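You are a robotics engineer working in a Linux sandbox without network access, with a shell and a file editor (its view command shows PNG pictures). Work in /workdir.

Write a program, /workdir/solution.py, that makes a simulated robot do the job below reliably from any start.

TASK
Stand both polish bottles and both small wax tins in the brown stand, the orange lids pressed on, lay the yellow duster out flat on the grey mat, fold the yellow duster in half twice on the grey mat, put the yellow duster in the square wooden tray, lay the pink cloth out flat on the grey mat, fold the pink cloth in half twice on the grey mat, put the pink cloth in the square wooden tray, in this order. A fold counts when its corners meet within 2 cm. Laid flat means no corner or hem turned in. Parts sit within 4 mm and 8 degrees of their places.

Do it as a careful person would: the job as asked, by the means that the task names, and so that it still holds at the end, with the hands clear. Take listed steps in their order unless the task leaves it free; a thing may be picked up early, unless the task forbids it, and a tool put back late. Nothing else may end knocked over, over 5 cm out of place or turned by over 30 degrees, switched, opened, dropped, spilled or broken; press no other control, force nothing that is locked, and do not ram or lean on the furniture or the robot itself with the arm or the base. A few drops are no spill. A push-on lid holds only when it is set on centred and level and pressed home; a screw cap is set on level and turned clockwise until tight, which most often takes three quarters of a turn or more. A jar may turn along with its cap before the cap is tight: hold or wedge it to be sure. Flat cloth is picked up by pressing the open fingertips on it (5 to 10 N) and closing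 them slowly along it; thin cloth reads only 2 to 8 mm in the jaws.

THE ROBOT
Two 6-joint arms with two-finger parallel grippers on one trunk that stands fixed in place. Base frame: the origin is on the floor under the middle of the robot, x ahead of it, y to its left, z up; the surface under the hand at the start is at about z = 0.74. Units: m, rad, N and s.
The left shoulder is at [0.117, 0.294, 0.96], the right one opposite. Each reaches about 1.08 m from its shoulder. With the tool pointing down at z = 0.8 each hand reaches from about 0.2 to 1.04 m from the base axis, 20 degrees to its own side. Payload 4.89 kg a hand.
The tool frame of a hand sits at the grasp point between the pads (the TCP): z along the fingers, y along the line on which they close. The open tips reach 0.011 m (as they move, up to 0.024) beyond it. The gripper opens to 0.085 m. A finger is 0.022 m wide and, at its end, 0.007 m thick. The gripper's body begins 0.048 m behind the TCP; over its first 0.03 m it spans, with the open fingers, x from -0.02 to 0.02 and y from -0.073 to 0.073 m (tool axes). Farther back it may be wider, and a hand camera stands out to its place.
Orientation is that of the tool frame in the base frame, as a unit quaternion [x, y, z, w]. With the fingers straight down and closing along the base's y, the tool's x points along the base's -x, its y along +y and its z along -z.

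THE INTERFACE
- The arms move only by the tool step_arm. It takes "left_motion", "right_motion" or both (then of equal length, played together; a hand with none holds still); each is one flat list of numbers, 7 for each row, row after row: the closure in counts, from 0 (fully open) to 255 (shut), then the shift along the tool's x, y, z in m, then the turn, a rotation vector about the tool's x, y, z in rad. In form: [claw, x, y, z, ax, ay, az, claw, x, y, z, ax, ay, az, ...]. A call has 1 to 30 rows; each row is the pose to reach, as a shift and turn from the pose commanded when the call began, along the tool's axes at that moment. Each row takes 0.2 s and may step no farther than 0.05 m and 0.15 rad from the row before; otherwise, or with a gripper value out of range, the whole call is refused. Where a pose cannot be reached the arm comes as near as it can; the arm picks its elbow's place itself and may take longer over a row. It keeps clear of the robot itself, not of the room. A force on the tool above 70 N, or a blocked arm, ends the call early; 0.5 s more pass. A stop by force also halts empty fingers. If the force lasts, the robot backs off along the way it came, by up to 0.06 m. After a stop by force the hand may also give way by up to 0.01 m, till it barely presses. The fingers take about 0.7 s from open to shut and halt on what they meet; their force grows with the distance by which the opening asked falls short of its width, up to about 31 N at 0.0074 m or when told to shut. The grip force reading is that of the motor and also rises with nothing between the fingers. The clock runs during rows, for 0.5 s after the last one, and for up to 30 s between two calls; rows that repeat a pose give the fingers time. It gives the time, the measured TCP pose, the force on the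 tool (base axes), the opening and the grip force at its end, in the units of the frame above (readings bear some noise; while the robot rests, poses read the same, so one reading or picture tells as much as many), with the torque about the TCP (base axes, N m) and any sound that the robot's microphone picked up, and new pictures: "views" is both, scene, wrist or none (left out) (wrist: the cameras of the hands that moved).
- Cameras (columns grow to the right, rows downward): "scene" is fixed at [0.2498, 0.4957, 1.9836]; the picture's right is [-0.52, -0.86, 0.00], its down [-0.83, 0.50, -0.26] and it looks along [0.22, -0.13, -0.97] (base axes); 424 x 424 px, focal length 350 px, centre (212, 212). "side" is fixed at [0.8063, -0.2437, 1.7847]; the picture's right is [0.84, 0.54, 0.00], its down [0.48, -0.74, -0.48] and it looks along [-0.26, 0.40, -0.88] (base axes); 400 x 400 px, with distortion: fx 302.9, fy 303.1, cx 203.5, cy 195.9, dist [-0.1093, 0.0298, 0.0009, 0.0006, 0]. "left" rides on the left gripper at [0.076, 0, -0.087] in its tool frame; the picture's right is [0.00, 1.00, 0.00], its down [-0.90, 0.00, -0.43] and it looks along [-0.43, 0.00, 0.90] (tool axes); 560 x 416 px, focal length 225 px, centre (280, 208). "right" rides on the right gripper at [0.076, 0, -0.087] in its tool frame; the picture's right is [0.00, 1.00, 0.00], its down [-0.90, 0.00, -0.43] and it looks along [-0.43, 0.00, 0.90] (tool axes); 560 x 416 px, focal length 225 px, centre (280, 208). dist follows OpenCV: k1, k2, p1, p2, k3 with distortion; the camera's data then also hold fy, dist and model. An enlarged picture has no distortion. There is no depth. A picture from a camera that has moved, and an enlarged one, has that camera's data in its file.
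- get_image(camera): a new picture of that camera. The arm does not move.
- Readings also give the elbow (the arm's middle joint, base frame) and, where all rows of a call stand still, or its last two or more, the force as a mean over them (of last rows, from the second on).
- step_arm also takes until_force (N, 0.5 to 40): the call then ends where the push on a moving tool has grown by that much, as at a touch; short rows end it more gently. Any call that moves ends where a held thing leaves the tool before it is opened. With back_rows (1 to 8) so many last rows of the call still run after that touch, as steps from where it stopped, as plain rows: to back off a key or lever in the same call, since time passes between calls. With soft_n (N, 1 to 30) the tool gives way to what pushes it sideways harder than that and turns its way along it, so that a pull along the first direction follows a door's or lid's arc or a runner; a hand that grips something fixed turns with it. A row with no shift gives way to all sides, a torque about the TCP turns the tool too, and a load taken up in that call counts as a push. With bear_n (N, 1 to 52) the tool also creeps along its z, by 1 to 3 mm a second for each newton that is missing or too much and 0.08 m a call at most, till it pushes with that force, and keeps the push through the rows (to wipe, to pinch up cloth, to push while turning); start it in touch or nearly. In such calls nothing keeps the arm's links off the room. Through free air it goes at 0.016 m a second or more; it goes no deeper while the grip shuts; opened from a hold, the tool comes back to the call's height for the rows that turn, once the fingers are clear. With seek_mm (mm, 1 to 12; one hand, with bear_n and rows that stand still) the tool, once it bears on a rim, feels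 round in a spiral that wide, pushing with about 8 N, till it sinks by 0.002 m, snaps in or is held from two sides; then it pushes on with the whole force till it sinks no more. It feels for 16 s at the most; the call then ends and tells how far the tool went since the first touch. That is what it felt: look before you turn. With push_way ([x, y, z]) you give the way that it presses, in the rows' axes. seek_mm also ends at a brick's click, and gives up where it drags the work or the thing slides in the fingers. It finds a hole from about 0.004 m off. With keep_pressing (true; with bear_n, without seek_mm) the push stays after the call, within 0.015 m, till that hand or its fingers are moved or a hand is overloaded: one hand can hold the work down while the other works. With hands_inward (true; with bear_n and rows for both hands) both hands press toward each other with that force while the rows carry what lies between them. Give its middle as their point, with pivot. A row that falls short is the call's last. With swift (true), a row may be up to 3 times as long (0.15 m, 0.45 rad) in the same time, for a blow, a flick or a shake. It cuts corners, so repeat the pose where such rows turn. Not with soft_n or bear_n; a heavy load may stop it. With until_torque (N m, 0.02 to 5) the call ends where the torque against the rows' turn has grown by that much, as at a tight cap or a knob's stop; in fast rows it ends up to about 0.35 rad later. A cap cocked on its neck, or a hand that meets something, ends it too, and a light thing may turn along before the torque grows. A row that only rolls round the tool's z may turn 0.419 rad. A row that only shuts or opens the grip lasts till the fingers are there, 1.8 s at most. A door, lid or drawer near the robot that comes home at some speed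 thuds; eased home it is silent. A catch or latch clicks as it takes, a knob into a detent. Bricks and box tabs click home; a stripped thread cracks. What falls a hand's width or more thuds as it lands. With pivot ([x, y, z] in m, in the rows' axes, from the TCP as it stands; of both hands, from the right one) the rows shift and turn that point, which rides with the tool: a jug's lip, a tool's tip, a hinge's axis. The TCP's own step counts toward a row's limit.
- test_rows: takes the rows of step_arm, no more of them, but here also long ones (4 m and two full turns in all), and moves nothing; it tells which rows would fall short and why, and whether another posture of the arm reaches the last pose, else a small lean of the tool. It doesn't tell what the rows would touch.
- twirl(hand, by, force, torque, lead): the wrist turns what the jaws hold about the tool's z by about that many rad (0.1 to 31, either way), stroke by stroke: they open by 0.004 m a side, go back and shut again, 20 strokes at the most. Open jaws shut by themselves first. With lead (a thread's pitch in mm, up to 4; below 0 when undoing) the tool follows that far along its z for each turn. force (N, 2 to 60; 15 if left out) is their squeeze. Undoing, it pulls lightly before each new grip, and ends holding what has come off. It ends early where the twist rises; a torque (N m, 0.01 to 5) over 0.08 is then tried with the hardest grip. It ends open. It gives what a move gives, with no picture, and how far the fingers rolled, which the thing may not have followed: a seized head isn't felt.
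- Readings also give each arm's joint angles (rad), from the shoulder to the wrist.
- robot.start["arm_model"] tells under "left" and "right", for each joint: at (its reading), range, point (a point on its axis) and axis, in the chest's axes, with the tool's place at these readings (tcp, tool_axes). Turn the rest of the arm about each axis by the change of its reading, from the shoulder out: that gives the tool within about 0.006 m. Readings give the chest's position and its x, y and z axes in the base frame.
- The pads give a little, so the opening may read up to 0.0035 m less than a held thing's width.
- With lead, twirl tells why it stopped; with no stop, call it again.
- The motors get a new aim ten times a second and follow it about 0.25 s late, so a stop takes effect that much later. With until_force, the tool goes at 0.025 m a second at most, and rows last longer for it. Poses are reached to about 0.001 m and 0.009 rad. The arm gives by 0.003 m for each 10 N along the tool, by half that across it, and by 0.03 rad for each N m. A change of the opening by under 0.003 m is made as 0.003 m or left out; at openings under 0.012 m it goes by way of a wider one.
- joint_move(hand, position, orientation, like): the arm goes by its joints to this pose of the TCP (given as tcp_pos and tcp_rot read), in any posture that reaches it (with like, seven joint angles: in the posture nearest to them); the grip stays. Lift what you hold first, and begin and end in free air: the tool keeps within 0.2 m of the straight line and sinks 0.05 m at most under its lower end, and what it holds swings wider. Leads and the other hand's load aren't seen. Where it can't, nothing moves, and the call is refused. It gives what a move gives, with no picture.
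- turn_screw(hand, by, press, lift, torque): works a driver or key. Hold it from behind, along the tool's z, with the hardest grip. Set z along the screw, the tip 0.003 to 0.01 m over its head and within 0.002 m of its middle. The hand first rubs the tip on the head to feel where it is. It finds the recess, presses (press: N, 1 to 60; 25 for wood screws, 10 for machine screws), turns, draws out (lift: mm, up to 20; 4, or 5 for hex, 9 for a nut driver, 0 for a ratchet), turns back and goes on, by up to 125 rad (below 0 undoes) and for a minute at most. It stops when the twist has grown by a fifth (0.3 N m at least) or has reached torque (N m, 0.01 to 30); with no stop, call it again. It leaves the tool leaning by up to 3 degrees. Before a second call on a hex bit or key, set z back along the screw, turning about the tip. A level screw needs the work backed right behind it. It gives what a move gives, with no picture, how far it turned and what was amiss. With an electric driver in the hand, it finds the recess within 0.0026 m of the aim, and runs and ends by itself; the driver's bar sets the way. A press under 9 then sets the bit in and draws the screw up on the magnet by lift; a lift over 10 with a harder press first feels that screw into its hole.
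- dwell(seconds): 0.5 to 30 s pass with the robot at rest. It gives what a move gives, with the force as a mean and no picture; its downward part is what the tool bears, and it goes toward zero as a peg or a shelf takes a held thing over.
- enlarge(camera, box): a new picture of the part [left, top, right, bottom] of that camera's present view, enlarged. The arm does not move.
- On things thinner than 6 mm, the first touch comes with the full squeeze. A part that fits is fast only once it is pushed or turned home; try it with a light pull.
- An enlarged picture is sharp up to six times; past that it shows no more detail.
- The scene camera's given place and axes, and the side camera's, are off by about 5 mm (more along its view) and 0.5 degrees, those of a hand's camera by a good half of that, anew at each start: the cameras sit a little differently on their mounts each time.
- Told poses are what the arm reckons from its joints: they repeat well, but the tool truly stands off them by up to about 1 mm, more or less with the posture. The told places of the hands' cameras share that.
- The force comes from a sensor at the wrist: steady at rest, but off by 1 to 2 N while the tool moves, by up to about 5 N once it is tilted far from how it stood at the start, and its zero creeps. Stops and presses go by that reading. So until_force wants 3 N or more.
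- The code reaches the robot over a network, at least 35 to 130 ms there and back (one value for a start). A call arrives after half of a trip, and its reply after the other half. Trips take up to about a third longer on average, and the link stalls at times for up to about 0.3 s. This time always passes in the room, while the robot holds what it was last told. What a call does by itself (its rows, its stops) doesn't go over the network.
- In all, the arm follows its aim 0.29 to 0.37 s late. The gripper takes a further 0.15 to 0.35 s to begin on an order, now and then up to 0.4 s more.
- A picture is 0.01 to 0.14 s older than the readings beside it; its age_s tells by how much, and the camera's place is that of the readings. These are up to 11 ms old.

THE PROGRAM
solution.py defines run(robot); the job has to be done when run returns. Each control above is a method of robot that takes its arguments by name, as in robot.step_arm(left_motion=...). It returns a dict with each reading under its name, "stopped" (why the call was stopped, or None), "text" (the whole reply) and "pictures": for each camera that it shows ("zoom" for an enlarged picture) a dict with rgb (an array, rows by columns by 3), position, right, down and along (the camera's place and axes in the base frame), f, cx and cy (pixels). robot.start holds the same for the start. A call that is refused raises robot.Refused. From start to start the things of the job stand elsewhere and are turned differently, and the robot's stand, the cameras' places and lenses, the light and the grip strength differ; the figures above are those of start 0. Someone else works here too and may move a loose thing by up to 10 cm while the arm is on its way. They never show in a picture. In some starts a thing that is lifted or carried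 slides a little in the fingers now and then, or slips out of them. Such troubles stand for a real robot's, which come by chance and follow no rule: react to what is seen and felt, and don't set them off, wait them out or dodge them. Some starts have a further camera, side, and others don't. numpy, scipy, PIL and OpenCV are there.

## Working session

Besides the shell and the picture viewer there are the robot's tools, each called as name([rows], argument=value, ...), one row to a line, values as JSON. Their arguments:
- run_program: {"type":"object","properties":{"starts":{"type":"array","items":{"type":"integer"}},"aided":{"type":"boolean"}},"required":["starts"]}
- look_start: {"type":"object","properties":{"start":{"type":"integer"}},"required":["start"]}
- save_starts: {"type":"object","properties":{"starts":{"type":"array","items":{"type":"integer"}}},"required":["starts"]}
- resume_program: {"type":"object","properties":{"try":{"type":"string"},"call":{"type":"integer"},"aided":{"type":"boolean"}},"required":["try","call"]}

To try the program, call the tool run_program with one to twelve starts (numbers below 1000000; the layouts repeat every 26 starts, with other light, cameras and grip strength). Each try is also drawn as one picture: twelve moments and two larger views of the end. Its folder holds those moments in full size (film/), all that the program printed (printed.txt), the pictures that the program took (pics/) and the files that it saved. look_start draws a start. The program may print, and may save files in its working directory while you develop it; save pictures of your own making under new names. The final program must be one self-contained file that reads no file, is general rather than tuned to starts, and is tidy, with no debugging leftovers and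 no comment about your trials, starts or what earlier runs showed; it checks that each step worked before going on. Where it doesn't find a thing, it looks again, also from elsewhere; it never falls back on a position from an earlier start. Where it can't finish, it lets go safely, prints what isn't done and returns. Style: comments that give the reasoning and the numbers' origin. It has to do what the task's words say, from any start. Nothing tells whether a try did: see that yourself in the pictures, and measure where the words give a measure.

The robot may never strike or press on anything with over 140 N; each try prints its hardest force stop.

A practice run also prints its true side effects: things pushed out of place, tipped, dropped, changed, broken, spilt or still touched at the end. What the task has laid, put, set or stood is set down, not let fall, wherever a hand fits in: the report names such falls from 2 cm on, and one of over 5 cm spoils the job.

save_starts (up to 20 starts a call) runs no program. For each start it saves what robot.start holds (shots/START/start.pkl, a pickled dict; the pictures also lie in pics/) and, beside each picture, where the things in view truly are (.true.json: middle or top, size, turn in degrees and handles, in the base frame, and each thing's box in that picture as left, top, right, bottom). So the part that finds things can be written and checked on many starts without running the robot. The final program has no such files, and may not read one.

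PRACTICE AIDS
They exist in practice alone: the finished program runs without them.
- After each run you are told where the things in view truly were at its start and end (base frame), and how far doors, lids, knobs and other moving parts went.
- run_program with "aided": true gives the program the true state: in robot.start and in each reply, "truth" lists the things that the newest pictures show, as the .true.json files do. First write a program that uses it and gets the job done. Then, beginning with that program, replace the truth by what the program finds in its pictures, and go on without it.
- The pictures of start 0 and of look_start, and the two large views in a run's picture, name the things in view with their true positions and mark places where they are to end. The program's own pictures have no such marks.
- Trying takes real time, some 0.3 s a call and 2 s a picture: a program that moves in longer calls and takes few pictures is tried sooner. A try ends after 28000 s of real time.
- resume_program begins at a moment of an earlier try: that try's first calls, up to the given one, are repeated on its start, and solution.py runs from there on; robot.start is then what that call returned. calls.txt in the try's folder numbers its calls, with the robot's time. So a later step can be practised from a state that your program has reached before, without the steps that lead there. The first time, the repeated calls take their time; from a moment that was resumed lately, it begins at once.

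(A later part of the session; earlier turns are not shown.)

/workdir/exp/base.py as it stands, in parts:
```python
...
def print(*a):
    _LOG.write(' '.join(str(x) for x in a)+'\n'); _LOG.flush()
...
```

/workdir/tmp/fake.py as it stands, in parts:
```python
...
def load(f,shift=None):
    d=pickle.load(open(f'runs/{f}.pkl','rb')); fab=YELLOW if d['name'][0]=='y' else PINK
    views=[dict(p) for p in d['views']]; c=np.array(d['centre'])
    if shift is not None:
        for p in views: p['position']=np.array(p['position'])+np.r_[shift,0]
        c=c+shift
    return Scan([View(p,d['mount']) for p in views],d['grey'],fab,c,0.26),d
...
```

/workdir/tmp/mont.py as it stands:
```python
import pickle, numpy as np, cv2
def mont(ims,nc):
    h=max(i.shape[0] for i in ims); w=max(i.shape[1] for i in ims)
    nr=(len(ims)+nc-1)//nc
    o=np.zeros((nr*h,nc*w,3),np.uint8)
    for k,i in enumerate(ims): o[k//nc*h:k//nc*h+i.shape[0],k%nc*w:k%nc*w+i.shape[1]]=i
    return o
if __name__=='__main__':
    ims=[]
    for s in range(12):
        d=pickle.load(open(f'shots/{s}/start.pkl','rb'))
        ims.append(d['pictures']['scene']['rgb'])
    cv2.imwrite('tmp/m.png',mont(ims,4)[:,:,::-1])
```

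```bash
cd /workdir; cat exp/lab.py exp/d1.py exp/d2.py; cat tmp/mkd.py tmp/sn.py; ls runs | tail -30; cat runs/021_*/printed.txt | head -60
```

```text
class Lab:
    """Experiments from a resumed state, with one hand watching from the side."""
    def __init__(self, robot, pkl, fabric, place):
        self.rig = rig = Rig(robot)
        rig.mount, rig.grey, rig.mat = pickle.loads(pkl)
        rig.corner = rig.mat + WALLS
        for h in HANDS: rig.opening[h] = min(JAW, rig.gap(h))
        st = rig.mat + [-0.015, -0.411]
        rig.keep_clear_of('stand', st, way(np.pi / 2), STAND_HALF, SEAT[LID] + LID.height)
        rig.keep_clear_of('bottles', st + [0, -0.07], way(np.pi / 2), (0.05, 0.02), SEAT[BOTTLE] + BOTTLE.height)
        self.hands = Hands(rig); self.tray = Tray(rig)
        self.c = Cloth(rig, self.hands, self.tray, fabric); self.c.place = np.array(place)
        self.n = 0; self.eye = None

    def watch(self, hand, xy, d, far=0.2):
        self.eye, self.at = hand, np.r_[xy, MAT_Z + 0.02]
        psi = heading(hand, xy - far * d)
        q = pose(xy - far * d, 0.80, psi + wrap(bearing(d) - psi), 0.35 * d)
        try:
            self.rig.travel({hand: q}, JAW, floor=0.86)
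        except Trouble as e:
            note('no watch', e)

    def snap(self, tag, half=0.07, at=None):
        rig, h = self.rig, self.eye
        if h is None: return
        axes = rig.axes(h)
        local = ((self.at if at is None else at) - rig.state[h + '_tcp_pos'] - axes @ CAMERA_AT) @ (axes @ CAMERA_AXES.T)
        u, v = 225 * local[:2] / local[2] + [280, 208]; r = 225 * half / local[2]
        box = [max(u - r, 0), max(v - 0.74 * r, 0), min(u + r, 559), min(v + 0.74 * r, 415)]
        im = rig.look(h, box).rgb[::-1, ::-1, ::-1].copy()
        t = next((t for t in rig.truth or [] if t['name'] == self.c.fabric.name), None)
        cv2.putText(im, tag, (5, 20), 0, 0.7, (255, 255, 255), 2)
        cv2.imwrite('snap_%02d.png' % self.n, im); self.n += 1
        c = t and np.array(t['own_corners'])
        note('snap', tag, rig.state['time'], [(round(rig.gap(x), 4), self.hands.tips(x)[:3].round(4), rig.force(x)) for x in HANDS if x != h][0], t and ((c - c[0] * [1, 1, 0] - [0, 0, MAT_Z]) * 1000).round().astype(int).tolist())

    def pinch(self, hand, grip, yaw, force=6, snaps=True):
        rig, hands = self.rig, self.hands
        q = pose(grip.xy, MAT_Z, yaw, grip.tilt * grip.inward)
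        rig.travel({hand: within_reach(hand, raised(q, 0.06), TIPS)}, grip.gap, floor=0.86)
        hands.go({hand: raised(q, 0.035)})
        hands.press({hand: q}, force)
        if snaps: self.snap('pressed')
        shares = np.linspace(0, 1, int(grip.gap / 0.004) + 1)[1:]
        base = rig.pose(hand)
        for part in np.array_split(shares, 2 if snaps else 1):
            rig.move({hand: [np.r_[shifted(at_height(base, rig.pose(hand)[2]), t * (grip.held - grip.xy)), (1 - t) * grip.gap] for t in part]}, bear_n=force)
            if snaps: self.snap('closing')
        hands.go({hand: [raised(hands.tips(hand), z) for z in (0.004, 0.008, 0.012, 0.025)]})
        self.snap('lifted')

    def release(self, hand, pull, gap=0.014, back=0.045):
        rig, hands = self.rig, self.hands
        self.snap('laid')
        rig.move({hand: raised(rig.pose(hand), 0.004)}, gap, despite_loss=True)
        self.snap('opened')
        q = rig.pose(hand)
        rig.move({hand: [shifted(raised(q, 0.004), back * pull), shifted(raised(q, 0.03), (back + 0.02) * pull)]}, step=0.008, despite_loss=True)
        self.snap('gone')
        rig.withdraw([hand], 0.08)
        self.snap('later')


def run(robot):
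    L = Lab(robot, PKL, YELLOW, (0.68, 0.13)); rig, hands, c = L.rig, L.hands, L.c
    V.update(clamp=True)
    scan = c.scan()
    hem = min(scan.hems, key=lambda h: h.inward[0]); far = max(scan.hems, key=lambda h: h.inward[0])
    deep, tilt, run = 0.04, 0.8, 0.055
    # hem runs anticlockwise: its second end is the free corner at +y
    grip = edge_grip(hem.at(hem.length - run), hem.inward, deep, 2)
    target = far.at(run) + (deep - 0.003) * far.inward
    pull = unit(target - grip.held)
    L.watch(RIGHT, grip.xy, way(np.pi / 2))
    yaw = -np.pi / 2 + wrap(bearing(grip.inward), np.pi)
    L.pinch(LEFT, grip, yaw)
    L.watch(RIGHT, (target + grip.held) / 2, way(np.pi / 2), 0.25)
    here, d = grip.held, dist(grip.held, target)
    path = [pose(here + t * (target - here), MAT_Z + z * d + 0.015, yaw, -tilt * k * pull) for t, z, k in ((0.15, 0.17, 0), (0.42, 0.40, 0.1), (0.58, 0.38, 0.3), (0.9, 0.1, 0.9))]
    hands.go({LEFT: path[:2]}, 0.03); L.snap('top', 0.16, L.at + [0, 0, 0.04])
    hands.go({LEFT: path[2:] + [pose(target, MAT_Z + 0.009, yaw, -tilt * pull)]}, 0.03); L.snap('down', 0.16, L.at + [0, 0, 0.04])
    L.watch(RIGHT, target + 0.02 * pull, way(np.pi / 2))
    L.release(LEFT, pull)
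    c.place = scan.middle + 0.07 * pull
    scan = c.scan()


def run(robot):
    L = Lab(robot, PKL, YELLOW, (0.68, 0.13)); rig, hands, c = L.rig, L.hands, L.c
    for x, force, gap in ((0.678, 20, 0.045), (0.60, 10, 0.045), (0.75, 4, 0.045)):
        grip = Grip(np.array([x, 0.20]), way(0), gap)
        L.watch(LEFT, grip.xy, way(-np.pi / 2))
        L.pinch(RIGHT, grip, np.pi / 2, force, snaps=False)
        hands.go({RIGHT: raised(hands.tips(RIGHT), 0.035)}, 0.02)
        L.snap('up %d' % force, 0.09, L.at + [0, 0, 0.015])
        hands.go({RIGHT: at_height(hands.tips(RIGHT), MAT_Z + 0.003)}, 0.02)
        rig.set_gap([RIGHT], gap + 0.01, despite_loss=True)
        L.snap('open')
        rig.withdraw([RIGHT], 0.06)
        L.snap('left')
"""mkd.py run_dir exp/x.py : builds solution.py from src + lab + rig data + x"""
import sys,subprocess,pickle,base64
raw=open(f'runs/{sys.argv[1]}/rig.pkl','rb').read()
open('tmp/rigdata.py','w').write('\nimport base64\nPKL = base64.b64decode(%r)\n'%base64.b64encode(raw))
subprocess.run(['./build.sh','exp/lab.py','tmp/rigdata.py',sys.argv[2]])
"""sn.py run ncols width : snaps and scans of a lab run -> tmp/m.png"""
import sys,glob,cv2,numpy as np
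sys.path.insert(0,'tmp')
from mont import mont
nc,w=int(sys.argv[2]),int(sys.argv[3]); ims=[]; h=int(w*0.74)
for r in sys.argv[1].split(','):
    d=glob.glob(f'runs/{r}*')[0]
    ims+=[cv2.resize(cv2.imread(f),(w,h),interpolation=cv2.INTER_AREA) for f in sorted(glob.glob(d+'/snap_*.png'))]
    for f in sorted(glob.glob(d+'/scan_*.png'))[int(sys.argv[4]) if len(sys.argv)>4 else 1:]:
        im=cv2.imread(f); n=im.shape[1]; c=130
        im=np.hstack([im[c:n-c,c:n-c],im[n+c:2*n-c,c:n-c]]); im=cv2.resize(im,(w,w//2)); ims.append(np.vstack([im,np.zeros((h-w//2,w,3),'u1')]))
cv2.imwrite('tmp/m.png',mont(ims,nc))
014_start12
014_start13
014_start14
014_start18
014_start23
014_start27
014_start3
014_start33
014_start4
014_start5
014_start7
014_start9
015_start2
016_start4
017_start0
017_start1
017_start10
017_start18
017_start19
017_start2
017_start23
017_start3
017_start4
017_start5
017_start7
017_start9
018_start1
019_start1
020_start1
021_start1
```

```bash
cd /workdir; cat runs/021_*/log.txt | cut -c1-260; ls runs/017_start1 | head -50; python3 - <<'E'
import json,glob
f=sorted(glob.glob('shots/1/pics/*scene*.true.json')+glob.glob('shots/1/*scene*.true.json'))
print(f)
d=json.load(open(f[0]))
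for t in (d if isinstance(d,list) else d.get('things',d)):
    if 'cloth' in t['name'] or 'duster' in t['name'] or 'tray' in t['name']: print(t)
E
```

```text
snap lifted 429.1 (0.0023, array([0.6784, 0.2004, 0.7577]), array([-0.3,  0.4, -0.5])) [[0, 0, 4], [237, -11, 1], [252, -21, 5], [0, -17, 1]]
snap up 20 430.4 (0.0023, array([0.6784, 0.2005, 0.7931]), array([-0.1, -0.1, -0.3])) [[0, 0, 1], [203, -17, 1], [234, -30, 9], [-17, -25, 1]]
snap open 433.4 (0.0556, array([0.6785, 0.2008, 0.7446]), array([-0.66, -0.03,  0.32])) [[0, 0, 1], [208, -28, 1], [240, -42, 8], [-15, -26, 1]]
snap left 434.8 (0.0556, array([0.6784, 0.2007, 0.8045]), array([-0.5,  0.4, -0.9])) [[0, 0, 1], [211, -27, 1], [243, -41, 8], [-14, -25, 1]]
snap lifted 455.4 (0.0071, array([0.5995, 0.2001, 0.7642]), array([-0.4,  0.3, -0.7])) [[0, 0, 18], [226, -5, 1], [256, -21, 8], [14, -7, 1]]
snap up 10 456.7 (0.0071, array([0.5992, 0.1994, 0.7989]), array([-0.3,  0.3, -0.4])) [[0, 0, 51], [223, -8, 1], [253, -24, 8], [-15, -12, 1]]
snap open 459.9 (0.0548, array([0.5996, 0.1998, 0.745 ]), array([-0.09,  0.43,  0.32])) [[0, 0, 3], [234, -1, 1], [264, -17, 8], [-13, 3, 1]]
snap left 461.2 (0.0548, array([0.5995, 0.1994, 0.8056]), array([ 0. ,  0.4, -0.4])) [[0, 0, 3], [234, -3, 1], [264, -19, 8], [-13, 1, 1]]
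snap lifted 491.2 (0.0, array([0.7502, 0.2002, 0.7665]), array([-0.3,  0.3, -0.7])) [[0, 0, 3], [250, -9, 1], [276, -28, 9], [-14, 1, 1]]
snap up 4 492.5 (0.0, array([0.7504, 0.2003, 0.801 ]), array([-0.2,  0.3, -0.2])) [[0, 0, 3], [250, -9, 1], [276, -28, 9], [-14, 1, 1]]
snap open 495.6 (0.0556, array([0.7501, 0.2002, 0.7428]), array([ 0.  , -0.07, -0.09])) [[0, 0, 3], [233, -5, 1], [274, -27, 8], [-13, 0, 1]]
snap left 496.9 (0.0556, array([0.75  , 0.2002, 0.8019]), array([-0.1,  0.1, -0.7])) [[0, 0, 3], [231, -4, 1], [275, -27, 8], [-13, 0, 1]]
cal_left.pkl
cal_right.pkl
calls.txt
film
film.png
log.txt
pics
printed.txt
rig.pkl
scan_p01.pkl
scan_p01.png
scan_p02.pkl
scan_p02.png
scan_p03.pkl
scan_p03.png
scan_p04.pkl
scan_p04.png
scan_p05.pkl
scan_p05.png
scan_p06.pkl
scan_p06.png
scan_p07.pkl
scan_p07.png
scan_p08.pkl
scan_p08.png
scan_p09.pkl
scan_p09.png
scan_p10.pkl
scan_p10.png
scan_p11.pkl
scan_p11.png
scan_p12.pkl
scan_p12.png
scan_p13.pkl
scan_p13.png
scan_p14.pkl
scan_p14.png
scan_y01.pkl
scan_y01.png
scan_y02.pkl
scan_y02.png
scan_y03.pkl
scan_y03.png
scan_y04.pkl
scan_y04.png
scan_y05.pkl
scan_y05.png
scan_y06.pkl
scan_y06.png
scan_y07.pkl
['shots/1/pics/000_scene.true.json']
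{'name': 'yellow duster', 'centre': [0.531, 0.687, 0.758], 'corners': [[0.51, 0.57, 0.741], [0.534, 0.578, 0.752], [0.579, 0.779, 0.76], [0.497, 0.799, 0.749]], 'top_z': 0.803, 'own_corners': [[0.51, 0.57, 0.741], [0.57, 0.651, 0.741], [0.497, 0.799, 0.749], [0.545, 0.599, 0.75]], 'lies_open': 0.2, 'box': [252, 335, 284, 402]}
{'name': 'cloth tray', 'top': [0.936, -0.217, 0.747], 'size': [0.236, 0.231], 'yaw': -91.0}
{'name': 'pink cloth', 'centre': [0.806, 0.578, 0.761], 'corners': [[0.715, 0.508, 0.746], [0.8, 0.468, 0.744], [0.876, 0.633, 0.741], [0.82, 0.689, 0.764]], 'top_z': 0.808, 'own_corners': [[0.834, 0.679, 0.741], [0.806, 0.602, 0.741], [0.798, 0.528, 0.781], [0.788, 0.659, 0.742]], 'lies_open': 0.24, 'box': [175, 323, 216, 386]}
```

```bash
cd /workdir; python3 tmp/sn.py 021 4 380; python3 tmp/ls.py 017 | cut -c1-330; python3 tmp/err.py 017 | cut -c1-250
```

```text
017_start0 !the_lid_is_not_where_it_was PARTSFAILED parts 292/421 
   yellow F0.04AdkF 1:.23 O 2:.35 PW 3:1.00 FLAT FOLD1A 4:E1=12/322 FOLD2d 5:E2=27 STOWk 6:E2=39 STOWm 7:E1=131/162 
   pink F0.04AdkF 1:.23 O 2:.33 O 3:.41 P 4:.73 PWf 5:.95 FLAT FOLD1A 6:E1=26/302 FOLD2d 7:E2=33 STOWk 8:E1=132/144 end 849/2004
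017_start1 parts 256/349 
   yellow T0.04AdmF 1:.20 O 2:.45 PW 3:.99 FLAT FOLD1A 4:E1=16/304 FOLD2d 5:E2=26 STOWm 6:E1=104/127 STOWk 7:E1=110/267 
   pink F0.04BcmF 1:.24 O 2:.35 Pf !miss 3:.37 O 4:.33 P 5:.54 PW !miss 6:.54 Pf 7:.89 SMOOTH 8:.90 P 9:.95 DRAG 10:.98 FOLD1B 11:E1=13/312 FOLD2c 12:E2=12 STOWm 13:E1=180/206 STOWk 14:E1=63/244 end 1082/2422
017_start2 !the_tin_is_not_where_it_was !the_tin_is_not_where_it_was !the_tin_is_not_where_it_was !the_tin_is_not_where_it_was !the_tin_is_not_where_it_was !the_tin_is_not_where_it_was !the_tin_is_not_where_it_was !the_tin_is_not_where_it_was PARTSFAILED parts 192/247 
   yellow T0.04AdkF 1:.24 O !row_2_(left_hand):_the_force_ 2:.24 O 3:.31 O 4:.40 P 5:.67 Pf 6:.70 P 7:.90 Pf 8:.96 SMOOTH SMOOTH 9:.99 FLAT FOLD1A 10:E1=36/294 FOLD2d 11:E1=81/104 STOWk 12:E1=211/213 
   pink F0.04AdkF 1:.32 O 2:.43 Pf 3:.83 Pf 4:.96 DRAG 5:.98 SMOOTH SMOOTH 6:.98 FLAT FOLD1A 7:E1=27/318 FOLD2d 8:E2=28 STOWk 9:E2=72 !the_way_to_the_tray_is_out_of_reach 10:.25 !the_way_to_the_tray_is_out_of_reach 11:.25 !the_way_to_the_tray_is_out_of_reach 12:.25 !the_way_to_the_tray_is_out_of_reach 13:.25 !the_way_to_the_tray
017_start3 parts 240/333 
   yellow T0.04BdkF 1:.19 O !miss 2:.19 O 3:.36 P 4:.58 Pf 5:.57 Pf 6:.60 PWf 7:.97 SMOOTH 8:.97 FLAT FOLD1B 9:E1=25/305 FOLD2d 10:E2=17 STOWk 11:E2=19 STOWm 12:E2=30 
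   pink T0.031BdkF 1:.24 O 2:.27 P 3:.35 Pf 4:.55 P 5:.97 FLAT FOLD1B 6:E1=20/310 FOLD2d 7:E1=182/186 STOWk 8:E1=212/230 end 986/2303
017_start4 parts 257/345 
   yellow T0.031BdkF 1:.19 O !miss 2:.18 O !miss 3:.18 O 4:.38 P 5:.67 PWf 6:1.00 DRAG 7:.99 SMOOTH SMOOTH 8:1.00 PWf 9:.98 DRAG 10:.99 FOLD1B 11:E1=26/308 FOLD2d 12:E1=140/145 STOWk 13:E1=158/164 
   pink T0.04BdmF 1:.26 O 2:.38 Pf 3:.66 O 4:.50 P 5:.51 Pf 6:.54 O 7:.33 P 8:.73 Pf 9:.85 Pf 10:.98 FOLD1B 11:E1=18/293 FOLD2d !row_11_(left_hand):_the_arm_w 12:.26 FOLD2d 13:E2=31 STOWm 14:E1=171/183 end 1291/2822
017_start5 parts 250/348 
   yellow T0.031BckF 1:.21 O !miss 2:.23 O 3:.41 PW 4:.34 O 5:.30 P 6:.37 O 7:.37 P 8:.45 O 9:.35 O 10:.41 P 11:.56 Pf 12:.86 Pf 13:.81 Pf 14:.67 end 858/1989
017_start7 parts 257/355 
   yellow T0.04AcmF 1:.18 O 2:.29 Pf 3:.48 Pf 4:.87 P 5:.98 FLAT FOLD1A 6:E1=9/319 FOLD2c 7:E2=23 STOWm 8:E1=151/194 STOWk 9:E1=95/278 
   pink T0.031BdkF 1:.24 O 2:.32 Pf 3:.63 PWf 4:.86 Pf 5:.98 SMOOTH 6:1.00 FLAT FOLD1B 7:E1=23/294 FOLD2d 8:E2=87 STOWk 9:E1=87/287 end 961/2197
017_start9 parts 258/342 
   yellow T0.031AdmF 1:.19 O 2:.33 O 3:.53 PWf 4:.38 O !row_10_(left_hand):_the_force 5:.37 O 6:.43 P 7:.98 SMOOTH SMOOTH 8:1.00 FLAT FOLD1A 9:E1=12/313 FOLD2d 10:E2=18 STOWm 11:E1=186/225 STOWk 12:E1=212/305 
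   pink F0.04BckF 1:.24 O 2:.38 O 3:.42 Pf 4:.84 O 5:.45 P 6:.66 P 7:.95 DRAG 8:.97 SMOOTH SMOOTH 9:.97 PWf 10:.99 FLAT FOLD1B 11:E1=28/315 FOLD2c !row_10_(right_hand):_the_arm_ 12:.26 FOLD2c !there_is_no_clear_way_for_the_hands 13:.26 FOLD2d 14:E2=67 STOWk 15:E1=123/147 end 1313/3023
017_start10 !the_tin_is_not_where_it_was !row_10_(right_hand):_the_held !the_tin_is_not_where_it_was !the_tin_is_not_where_it_was !the_tin_is_not_where_it_was !the_tin_is_not_where_it_was !the_tin_is_not_where_it_was PARTSFAILED parts 222/292 
   yellow T0.04BckF 1:.18 O 2:.51 P 3:.79 Pf 4:.88 PWf 5:.95 DRAG 6:.97 SMOOTH SMOOTH 7:.96 P 8:.97 DRAG 9:.99 SMOOTH 10:.99 FOLD1B 11:E1=38/296 FOLD2d 12:E2=41 STOWk 13:E1=182/192 
   pink F0.031BckF 1:.26 O 2:.48 O 3:.31 P 4:.62 Pf 5:.71 P 6:.72 Pf 7:.70 Pf 8:.66 O 9:.53 Pf 10:.81 P 11:.78 P 12:.95 FOLD1B 13:E1=58/311 FOLD2d 14:E1=66/90 STOWk 15:E1=36/254 end 1378/3211
017_start18 parts 253/356 
   yellow F0.04AdkF 1:.18 O 2:.40 P 3:.79 PW 4:.96 FLAT FOLD1A 5:E1=13/297 FOLD2d 6:E2=27 STOWk 7:E2=55 STOWm 8:E2=79 
   pink T0.04AdkF 1:.28 O 2:.41 PW 3:.37 Pf 4:.98 SMOOTH 5:.99 FLAT FOLD1A 6:E1=20/317 FOLD2d 7:E2=27 STOWk 8:E2=31 STOWm 9:E2=41 end 910/2089
017_start19 parts 239/336 
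   yellow F0.031BdkF 1:.17 O !miss 2:.18 O 3:.49 P 4:.56 PWf 5:.90 PWf 6:.91 DRAG 7:.93 SMOOTH 8:.93 P 9:.94 DRAG 10:.94 FOLD1B 11:E1=28/286 FOLD2d 12:E2=78 STOWk 13:E2=84 
   pink F0.04AdmF 1:.30 O 2:.43 Pf 3:.36 PWf 4:.71 Pf 5:.71 Pf 6:.86 P 7:.93 DRAG 8:.93 Pf 9:.87 Pf 10:.91 DRAG 11:.92 FOLD1A 12:E1=21/304 FOLD2d 13:E1=190/204 STOWm 14:E1=197/198 end 1252/2958
017_start23 parts 260/357 
   yellow F0.04AdkF 1:.18 O 2:.33 O 3:.30 P 4:.47 Pf 5:.80 PWf 6:.86 P 7:.89 P 8:.85 Pf 9:.87 Pf 10:.87 Pf 11:.68 O 12:.52 P 13:.73 Pf 14:.92 end 912/2111
017_start0 y4 FOLD1 A [0. 1.] top-bottom (along pull, outward, up), zbot (array([7., 9., 1.]), 1) (array([-10.,   6.,   0.]), 1) prev z [1. 1. 1. 2.] side 285
017_start0 y5 FOLD2 d 0.04 ['left' stay [0. 0. 2.] [ -6. -11.   1.] moved [ -3. -15.  17.] [ -4. -22.  17.]
017_start0 p6 FOLD1 A [0. 1.] top-bottom (along pull, outward, up), zbot (array([-6.,  8.,  8.]), 2) (array([ -7., -21.,  13.]), 5) prev z [ 9. 18.  7.  1.] side 311
017_start0 p7 FOLD2 d 0.04 ['left' stay [0. 0. 4.] [-8. -8.  1.] moved [-18. -15.   4.] [-14. -15.  30.]
017_start1 y4 FOLD1 A [-0. -1.] top-bottom (along pull, outward, up), zbot (array([-9.,  9.,  3.]), 1) (array([12., 11.,  2.]), 2) prev z [3. 1. 1. 1.] side 312
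017_start1 y5 FOLD2 d 0.04 ['left' stay [0. 0. 5.] [-9.  8.  1.] moved [-15.   0.  24.] [-16.  11.  22.]
017_start1 p11 FOLD1 B [-0.01 -1.  ] top-bottom (along pull, outward, up), zbot (array([-7.,  2., 11.]), 10) (array([-3., -9.,  9.]), 5) prev z [ 1. 15. 13.  2.] side 274
017_start1 p12 FOLD2 c 0.04 ['left' stay [ 0.  0. 10.] [-3. -4.  6.] moved [ -5. -10.  12.] [-7. -9. 13.]
017_start10 y11 FOLD1 B [ 1.   -0.07] top-bottom (along pull, outward, up), zbot (array([-23.,  -8.,   6.]), 1) (array([34., 16.,  5.]), 4) prev z [1. 1. 8. 1.] side 311
017_start10 y12 FOLD2 d 0.04 ['left' stay [0. 0. 3.] [-17. -34.   4.] moved [-11.   7.   6.] [-17.  -5.  31.]
017_start10 p13 FOLD1 B [-1.   -0.01] top-bottom (along pull, outward, up), zbot (array([-38., -26.,  10.]), 3) (array([32., 43., 22.]), 1) prev z [4. 1. 8. 7.] side 280
017_start10 p14 FOLD2 d 0.031 ['left stay [0. 0. 2.] [-30.  36.  10.] moved [-67.  59.   7.] [-1. 64.  5.]
017_start18 y5 FOLD1 A [0. 1.] top-bottom (along pull, outward, up), zbot (array([-10.,  -6.,   0.]), 1) (array([-13.,   1.,   0.]), 1) prev z [1. 1. 1. 1.] side 315
017_start18 y6 FOLD2 d 0.04 ['left' stay [0. 0. 1.] [ -2. -12.   1.] moved [-11.  -8.  22.] [-11. -18.  18.]
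017_start18 p6 FOLD1 A [0. 1.] top-bottom (along pull, outward, up), zbot (array([-16., -11.,   6.]), 6) (array([-13.,   3.,   7.]), 2) prev z [ 2. 13.  7.  8.] side 287
017_start18 p7 FOLD2 d 0.04 ['left' stay [0. 0. 5.] [-8. 17.  1.] moved [-18.   4.  19.] [ 8. 10. 16.]
017_start19 y11 FOLD1 B [-0.99  0.11] top-bottom (along pull, outward, up), zbot (array([-17., -13.,  12.]), 11) (array([ 11., -19.,  17.]), 1) prev z [15.  4.  1.  1.] side 309
017_start19 y12 FOLD2 d 0.031 ['left stay [0. 0. 1.] [-3. -7. 23.] moved [-28.  65.   4.] [-11.   3.  11.]
017_start19 p12 FOLD1 A [1. 0.] top-bottom (along pull, outward, up), zbot (array([0., 9., 4.]), 1) (array([-19.,   9.,   1.]), 5) prev z [1. 1. 4. 8.] side 293
017_start19 p13 FOLD2 d 0.04 ['left' stay [0. 0. 6.] [-9. 19.  5.] moved [-193.  -28.    1.] [ 6. 10. 23.]
017_start2 y10 FOLD1 A [1. 0.] top-bottom (along pull, outward, up), zbot (array([-10.,   4.,   9.]), 8) (array([-30.,  -0.,  19.]), 1) prev z [ 9.  7. 11.  1.] side 310
017_start2 y11 FOLD2 d 0.04 ['left' stay [0. 0. 1.] [  1. -31.  15.] moved [-98. -33.  11.] [-18. -24.  18.]
017_start2 p7 FOLD1 A [1. 0.] top-bottom (along pull, outward, up), zbot (array([ 21., -17.,   0.]), 1) (array([ 2., -2.,  2.]), 1) prev z [ 1. 19. 11.  1.] side 288
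017_start2 p8 FOLD2 d 0.04 ['left' stay [0. 0. 1.] [-18.  22.   1.] moved [ 1.  5. 11.] [-10.   8.  24.]
017_start3 y9 FOLD1 B [-1.   -0.05] top-bottom (along pull, outward, up), zbot (array([-14.,   4.,  20.]), 1) (array([-9., -0., 14.]), 7) prev z [ 1.  4.  8. 13.] side 287
017_start3 y10 FOLD2 d 0.04 ['left' stay [ 0.  0. 15.] [-1. -8.  3.] moved [-11.  -8.  17.] [ -3. -15.  12.]
017_start3 p6 FOLD1 B [-1.   -0.03] top-bottom (along pull, outward, up), zbot (array([-5., -3., 11.]), 1) (array([-3., -5., 19.]), 1) prev z [2. 2. 3. 1.] side 296
017_start3 p7 FOLD2 d 0.031 ['left stay [0. 0. 1.] [-3.  4.  9.] moved [-2. 26.  7.] [-185.   22.   11.]
017_start4 y11 FOLD1 B [-1.    0.02] top-bottom (along pull, outward, up), zbot (array([-24.,  -9.,   0.]), 1) (array([-3.,  6.,  0.]), 1) prev z [16.  1.  1. 17.] side 272
017_start4 y12 FOLD2 d 0.031 ['righ stay [0. 0. 1.] [-8. 25.  1.] moved [-7.  4. 32.] [-145.   -1.    4.]
017_start4 p11 FOLD1 B [1.   0.04] top-bottom (along pull, outward, up), zbot (array([ 2., 18.,  1.]), 3) (array([4., 4., 0.]), 1) prev z [ 4.  1. 10. 14.] side 305
017_start4 p13 FOLD2 d 0.04 ['right stay [0. 0. 3.] [-5. -4.  1.] moved [-9. -2. 32.] [-7. -4. 13.]
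017_start7 y6 FOLD1 A [0. 1.] top-bottom (along pull, outward, up), zbot (array([6., 4., 2.]), 1) (array([-9., -0.,  2.]), 1) prev z [5. 1. 8. 1.] side 284
017_start7 y7 FOLD2 c 0.04 ['left' stay [0. 0. 1.] [ -3. -10.   4.] moved [-7.  0. 22.] [-11.   7.  18.]
017_start7 p7 FOLD1 B [-1.    0.05] top-bottom (along pull, outward, up), zbot (array([ 2., -2.,  6.]), 8) (array([ -8., -10.,  19.]), 1) prev z [ 7.  1.  1. 16.] side 303
017_start7 p8 FOLD2 d 0.031 ['left stay [0. 0. 1.] [-7.  1. 17.] moved [ 5.  3. 16.] [-65.  56.  16.]
017_start9 y9 FOLD1 A [0. 1.] top-bottom (along pull, outward, up), zbot (array([-11.,   1.,   5.]), 10) (array([2., 3., 0.]), 1) prev z [14.  1.  1.  1.] side 287
017_start9 y10 FOLD2 d 0.031 ['left stay [0. 0. 8.] [ 1. -5.  5.] moved [16. -3. 15.] [12. -7. 15.]
017_start9 p11 FOLD1 B [-1.    0.03] top-bottom (along pull, outward, up), zbot (array([-12., -13.,  22.]), 1) (array([-8.,  5.,  3.]), 13) prev z [ 1.  1.  4. 14.] side 296
017_start9 p14 FOLD2 d 0.04 ['left' stay [ 0.  0. 18.] [-19. -15.  19.] moved [ 10. -22.  18.] [-53.  -8.  37.]
```

View /workdir/tmp/m.png

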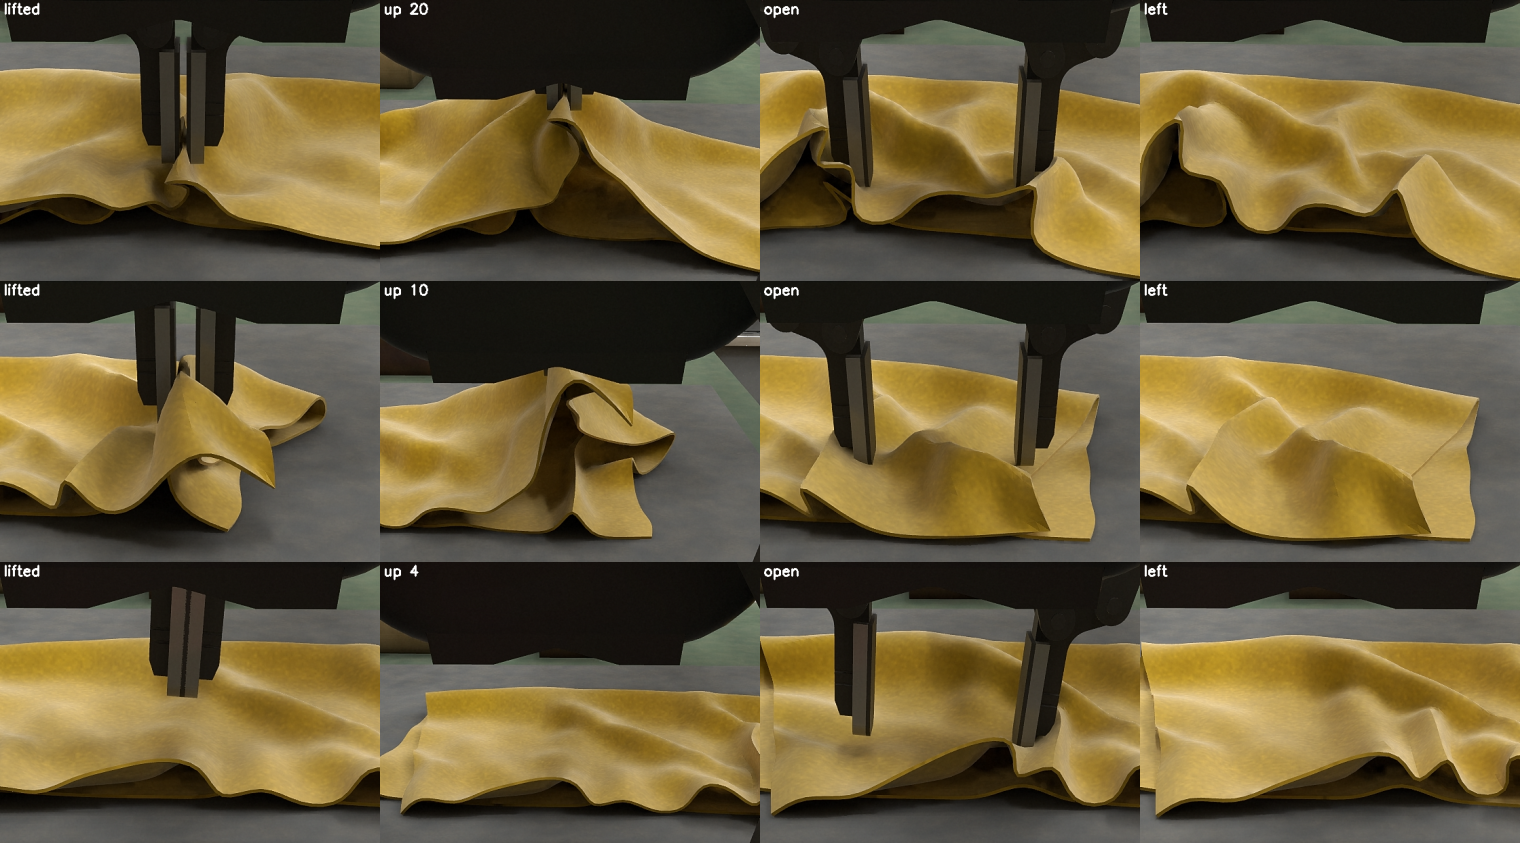

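```bash
cd /workdir; cat tmp/sv.py; CROP=70 python3 tmp/sv.py 4 1.0 b 017_start0:y4 017_start1:y4 017_start7:y6 017_start18:y5; python3 -c "import mujoco" ; pip list 2>/dev/null | head -40
```

```text
"""sv.py ncols scale mode dir:a-b ...   (mode p photo, h height, b both)"""
import sys,glob,cv2,numpy as np,os
sys.path.insert(0,'tmp')
from mont import mont
nc=int(sys.argv[1]); sc=float(sys.argv[2]); mode=sys.argv[3]; ims=[]
for a in sys.argv[4:]:
    d,_,r=a.partition(':')
    fs=sorted(glob.glob(f'runs/{d}/scan_*.png'),key=lambda f:(os.path.basename(f)[5]!='y',f))
    if r:
        keep=[]
        for part in r.split(','):
            pre=part[0] if part[0] in 'yp' else ''; part=part[len(pre):]
            lo,_,hi=part.partition('-'); keep+=[f for f in fs if int(lo)<=int(f[-6:-4])<=int(hi or lo) and os.path.basename(f)[5:].startswith(pre)]
        fs=keep
    for f in fs:
        im=cv2.imread(f); n=im.shape[1]; c=int(os.environ.get('CROP',45))
        p,h=im[c:n-c,c:n-c],im[n+c:2*n-c,c:n-c]
        im={'p':p,'h':h,'b':np.vstack([p,h])}[mode]
        im=cv2.resize(im,None,fx=sc,fy=sc,interpolation=cv2.INTER_AREA if sc<1 else cv2.INTER_CUBIC)
        cv2.putText(im,d.split('start')[1]+':'+f[-7:-4],(3,12),0,0.42,(255,255,255),1); ims.append(im)
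cv2.imwrite('tmp/m.png',mont(ims,nc))
```

View /workdir/tmp/m.png

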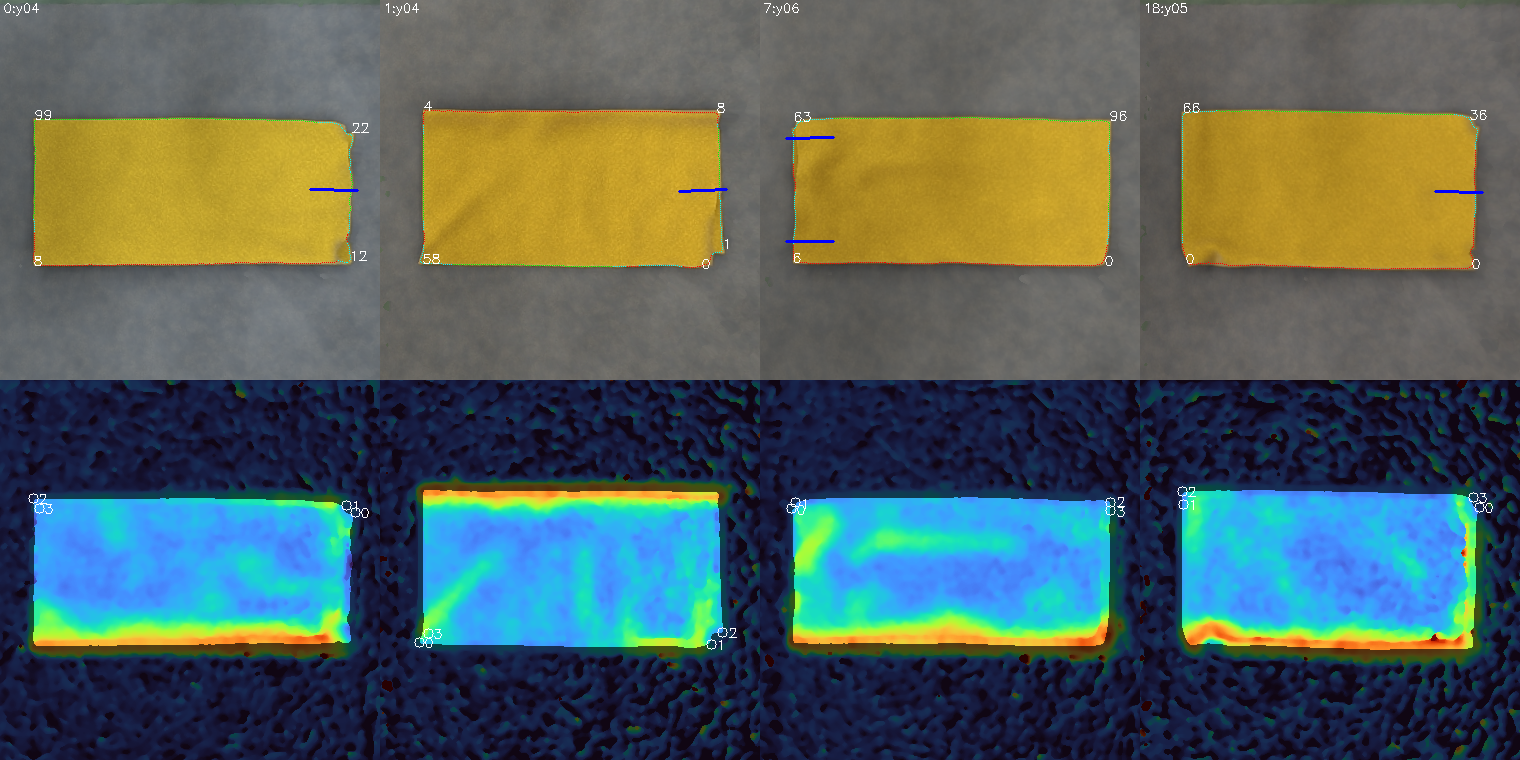

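```bash
cd /workdir; python3 tmp/sn.py 018,019,020 5 330; for r in 018 019 020; do echo $r; cut -c1-200 runs/${r}_*/log.txt; done
```

```text
018
019
scan y 1 413.6 15 area 0.0461 open 0.52 e1 16 e2 304 [0.05, 0.01, 0.01, 0.5, 0.03] [[0.526, 0.234, 0.746], [0.819, 0.236, 0.744], [0.83, 0.224, 0.746], [0.535, 0.225, 0.743]]
snap pressed 428.0 [0.0473] [[0, 0, 4], [293, 2, 2], [304, -10, 4], [9, -9, 1]]
snap closing 430.1 [0.0208] [[0, 0, 4], [293, 1, 2], [305, -11, 3], [9, -9, 1]]
snap closing 432.0 [0.0] [[0, 0, 4], [285, -1, 3], [296, -13, 8], [10, -9, 1]]
snap lifted 433.7 [0.0] [[0, 0, 4], [287, 0, 2], [299, -12, 5], [10, -9, 1]]
snap top 438.0 [0.0] [[0, 0, 4], [287, 0, 2], [299, -12, 5], [10, -9, 1]]
snap down 440.5 [0.0] [[0, 0, 4], [287, 0, 2], [299, -12, 5], [10, -9, 1]]
snap laid 443.0 [0.0] [[0, 0, 4], [287, 0, 2], [299, -12, 5], [10, -9, 1]]
snap opened 444.8 [0.0141] [[0, 0, 4], [287, 0, 2], [299, -12, 5], [10, -9, 1]]
snap gone 447.9 [0.0141] [[0, 0, 4], [287, 0, 2], [299, -12, 5], [10, -9, 1]]
snap later 449.2 [0.0141] [[0, 0, 4], [287, 0, 2], [299, -12, 5], [10, -9, 1]]
scan y 2 464.9 119 area 0.0437 open 0.51 e1 17 e2 299 [0.02, 0.0, 0.0, 0.46, 0.07] [[0.536, 0.237, 0.746], [0.823, 0.237, 0.744], [0.835, 0.225, 0.747], [0.546, 0.228, 0.743]]
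020
scan y 1 413.6 17 area 0.0460 open 0.52 e1 16 e2 304 [0.05, 0.01, 0.01, 0.54, 0.04] [[0.526, 0.234, 0.746], [0.819, 0.236, 0.744], [0.83, 0.224, 0.746], [0.535, 0.225, 0.743]]
snap pressed 427.2 (0.0477, array([0.8114, 0.1833, 0.7391]), array([0.2 , 1.43, 4.67])) [[0, 0, 4], [293, 2, 2], [304, -10, 4], [9, -9, 1]]
snap closing 429.4 (0.0199, array([0.7996, 0.1834, 0.7423]), array([1.8, 1. , 5. ])) [[0, 0, 4], [289, -5, 13], [281, -23, 15], [9, -9, 1]]
snap closing 431.2 (0.008, array([0.7873, 0.1841, 0.7433]), array([2.1, 0.7, 5.9])) [[0, 0, 4], [278, -10, 6], [258, -19, 2], [9, -9, 1]]
snap lifted 432.9 (0.008, array([0.7868, 0.1842, 0.766 ]), array([0.7, 1.1, 1.3])) [[0, 0, 4], [280, -10, 33], [267, -17, 20], [9, -9, 1]]
  travel -0.006 1
snap top 437.2 (0.008, array([0.695 , 0.1825, 0.8455]), array([0.7, 1.2, 1.1])) [[0, 0, 4], [186, -10, 119], [290, -13, 13], [9, -9, 1]]
snap down 439.9 (0.008, array([0.5672, 0.182 , 0.7514]), array([1.7, 0.4, 1.5])) [[0, 0, 4], [44, -12, 38], [234, 13, 1], [9, -9, 1]]
snap laid 442.4 (0.008, array([0.5671, 0.1816, 0.7506]), array([1.4, 0.3, 1.7])) [[0, 0, 4], [43, -11, 38], [234, 14, 1], [9, -8, 1]]
snap opened 444.1 (0.0141, array([0.5673, 0.1816, 0.7497]), array([1. , 0.2, 1.1])) [[0, 0, 4], [37, -4, 35], [234, 13, 1], [9, -9, 1]]
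snap gone 447.2 (0.0141, array([0.5026, 0.1806, 0.7793]), array([1.3, 0.2, 1.1])) [[0, 0, 4], [29, -9, 58], [181, 39, 1], [13, -8, 1]]
snap later 448.6 (0.0141, array([0.5024, 0.1806, 0.8595]), array([0.8, 0.1, 0.8])) [[0, 0, 4], [28, -9, 137], [114, 55, 1], [14, -8, 1]]
scan y 2 464.5 186 area 0.0308 open 0.35 e1 125 e2 184 [0.0, 0.01, 0.31, 0.73, 0.55, 0.09] [[0.478, 0.238, 0.746], [0.439, 0.203, 0.749], [0.599, 0.294, 0.743], [0.492, 0.23, 0.743]]
```

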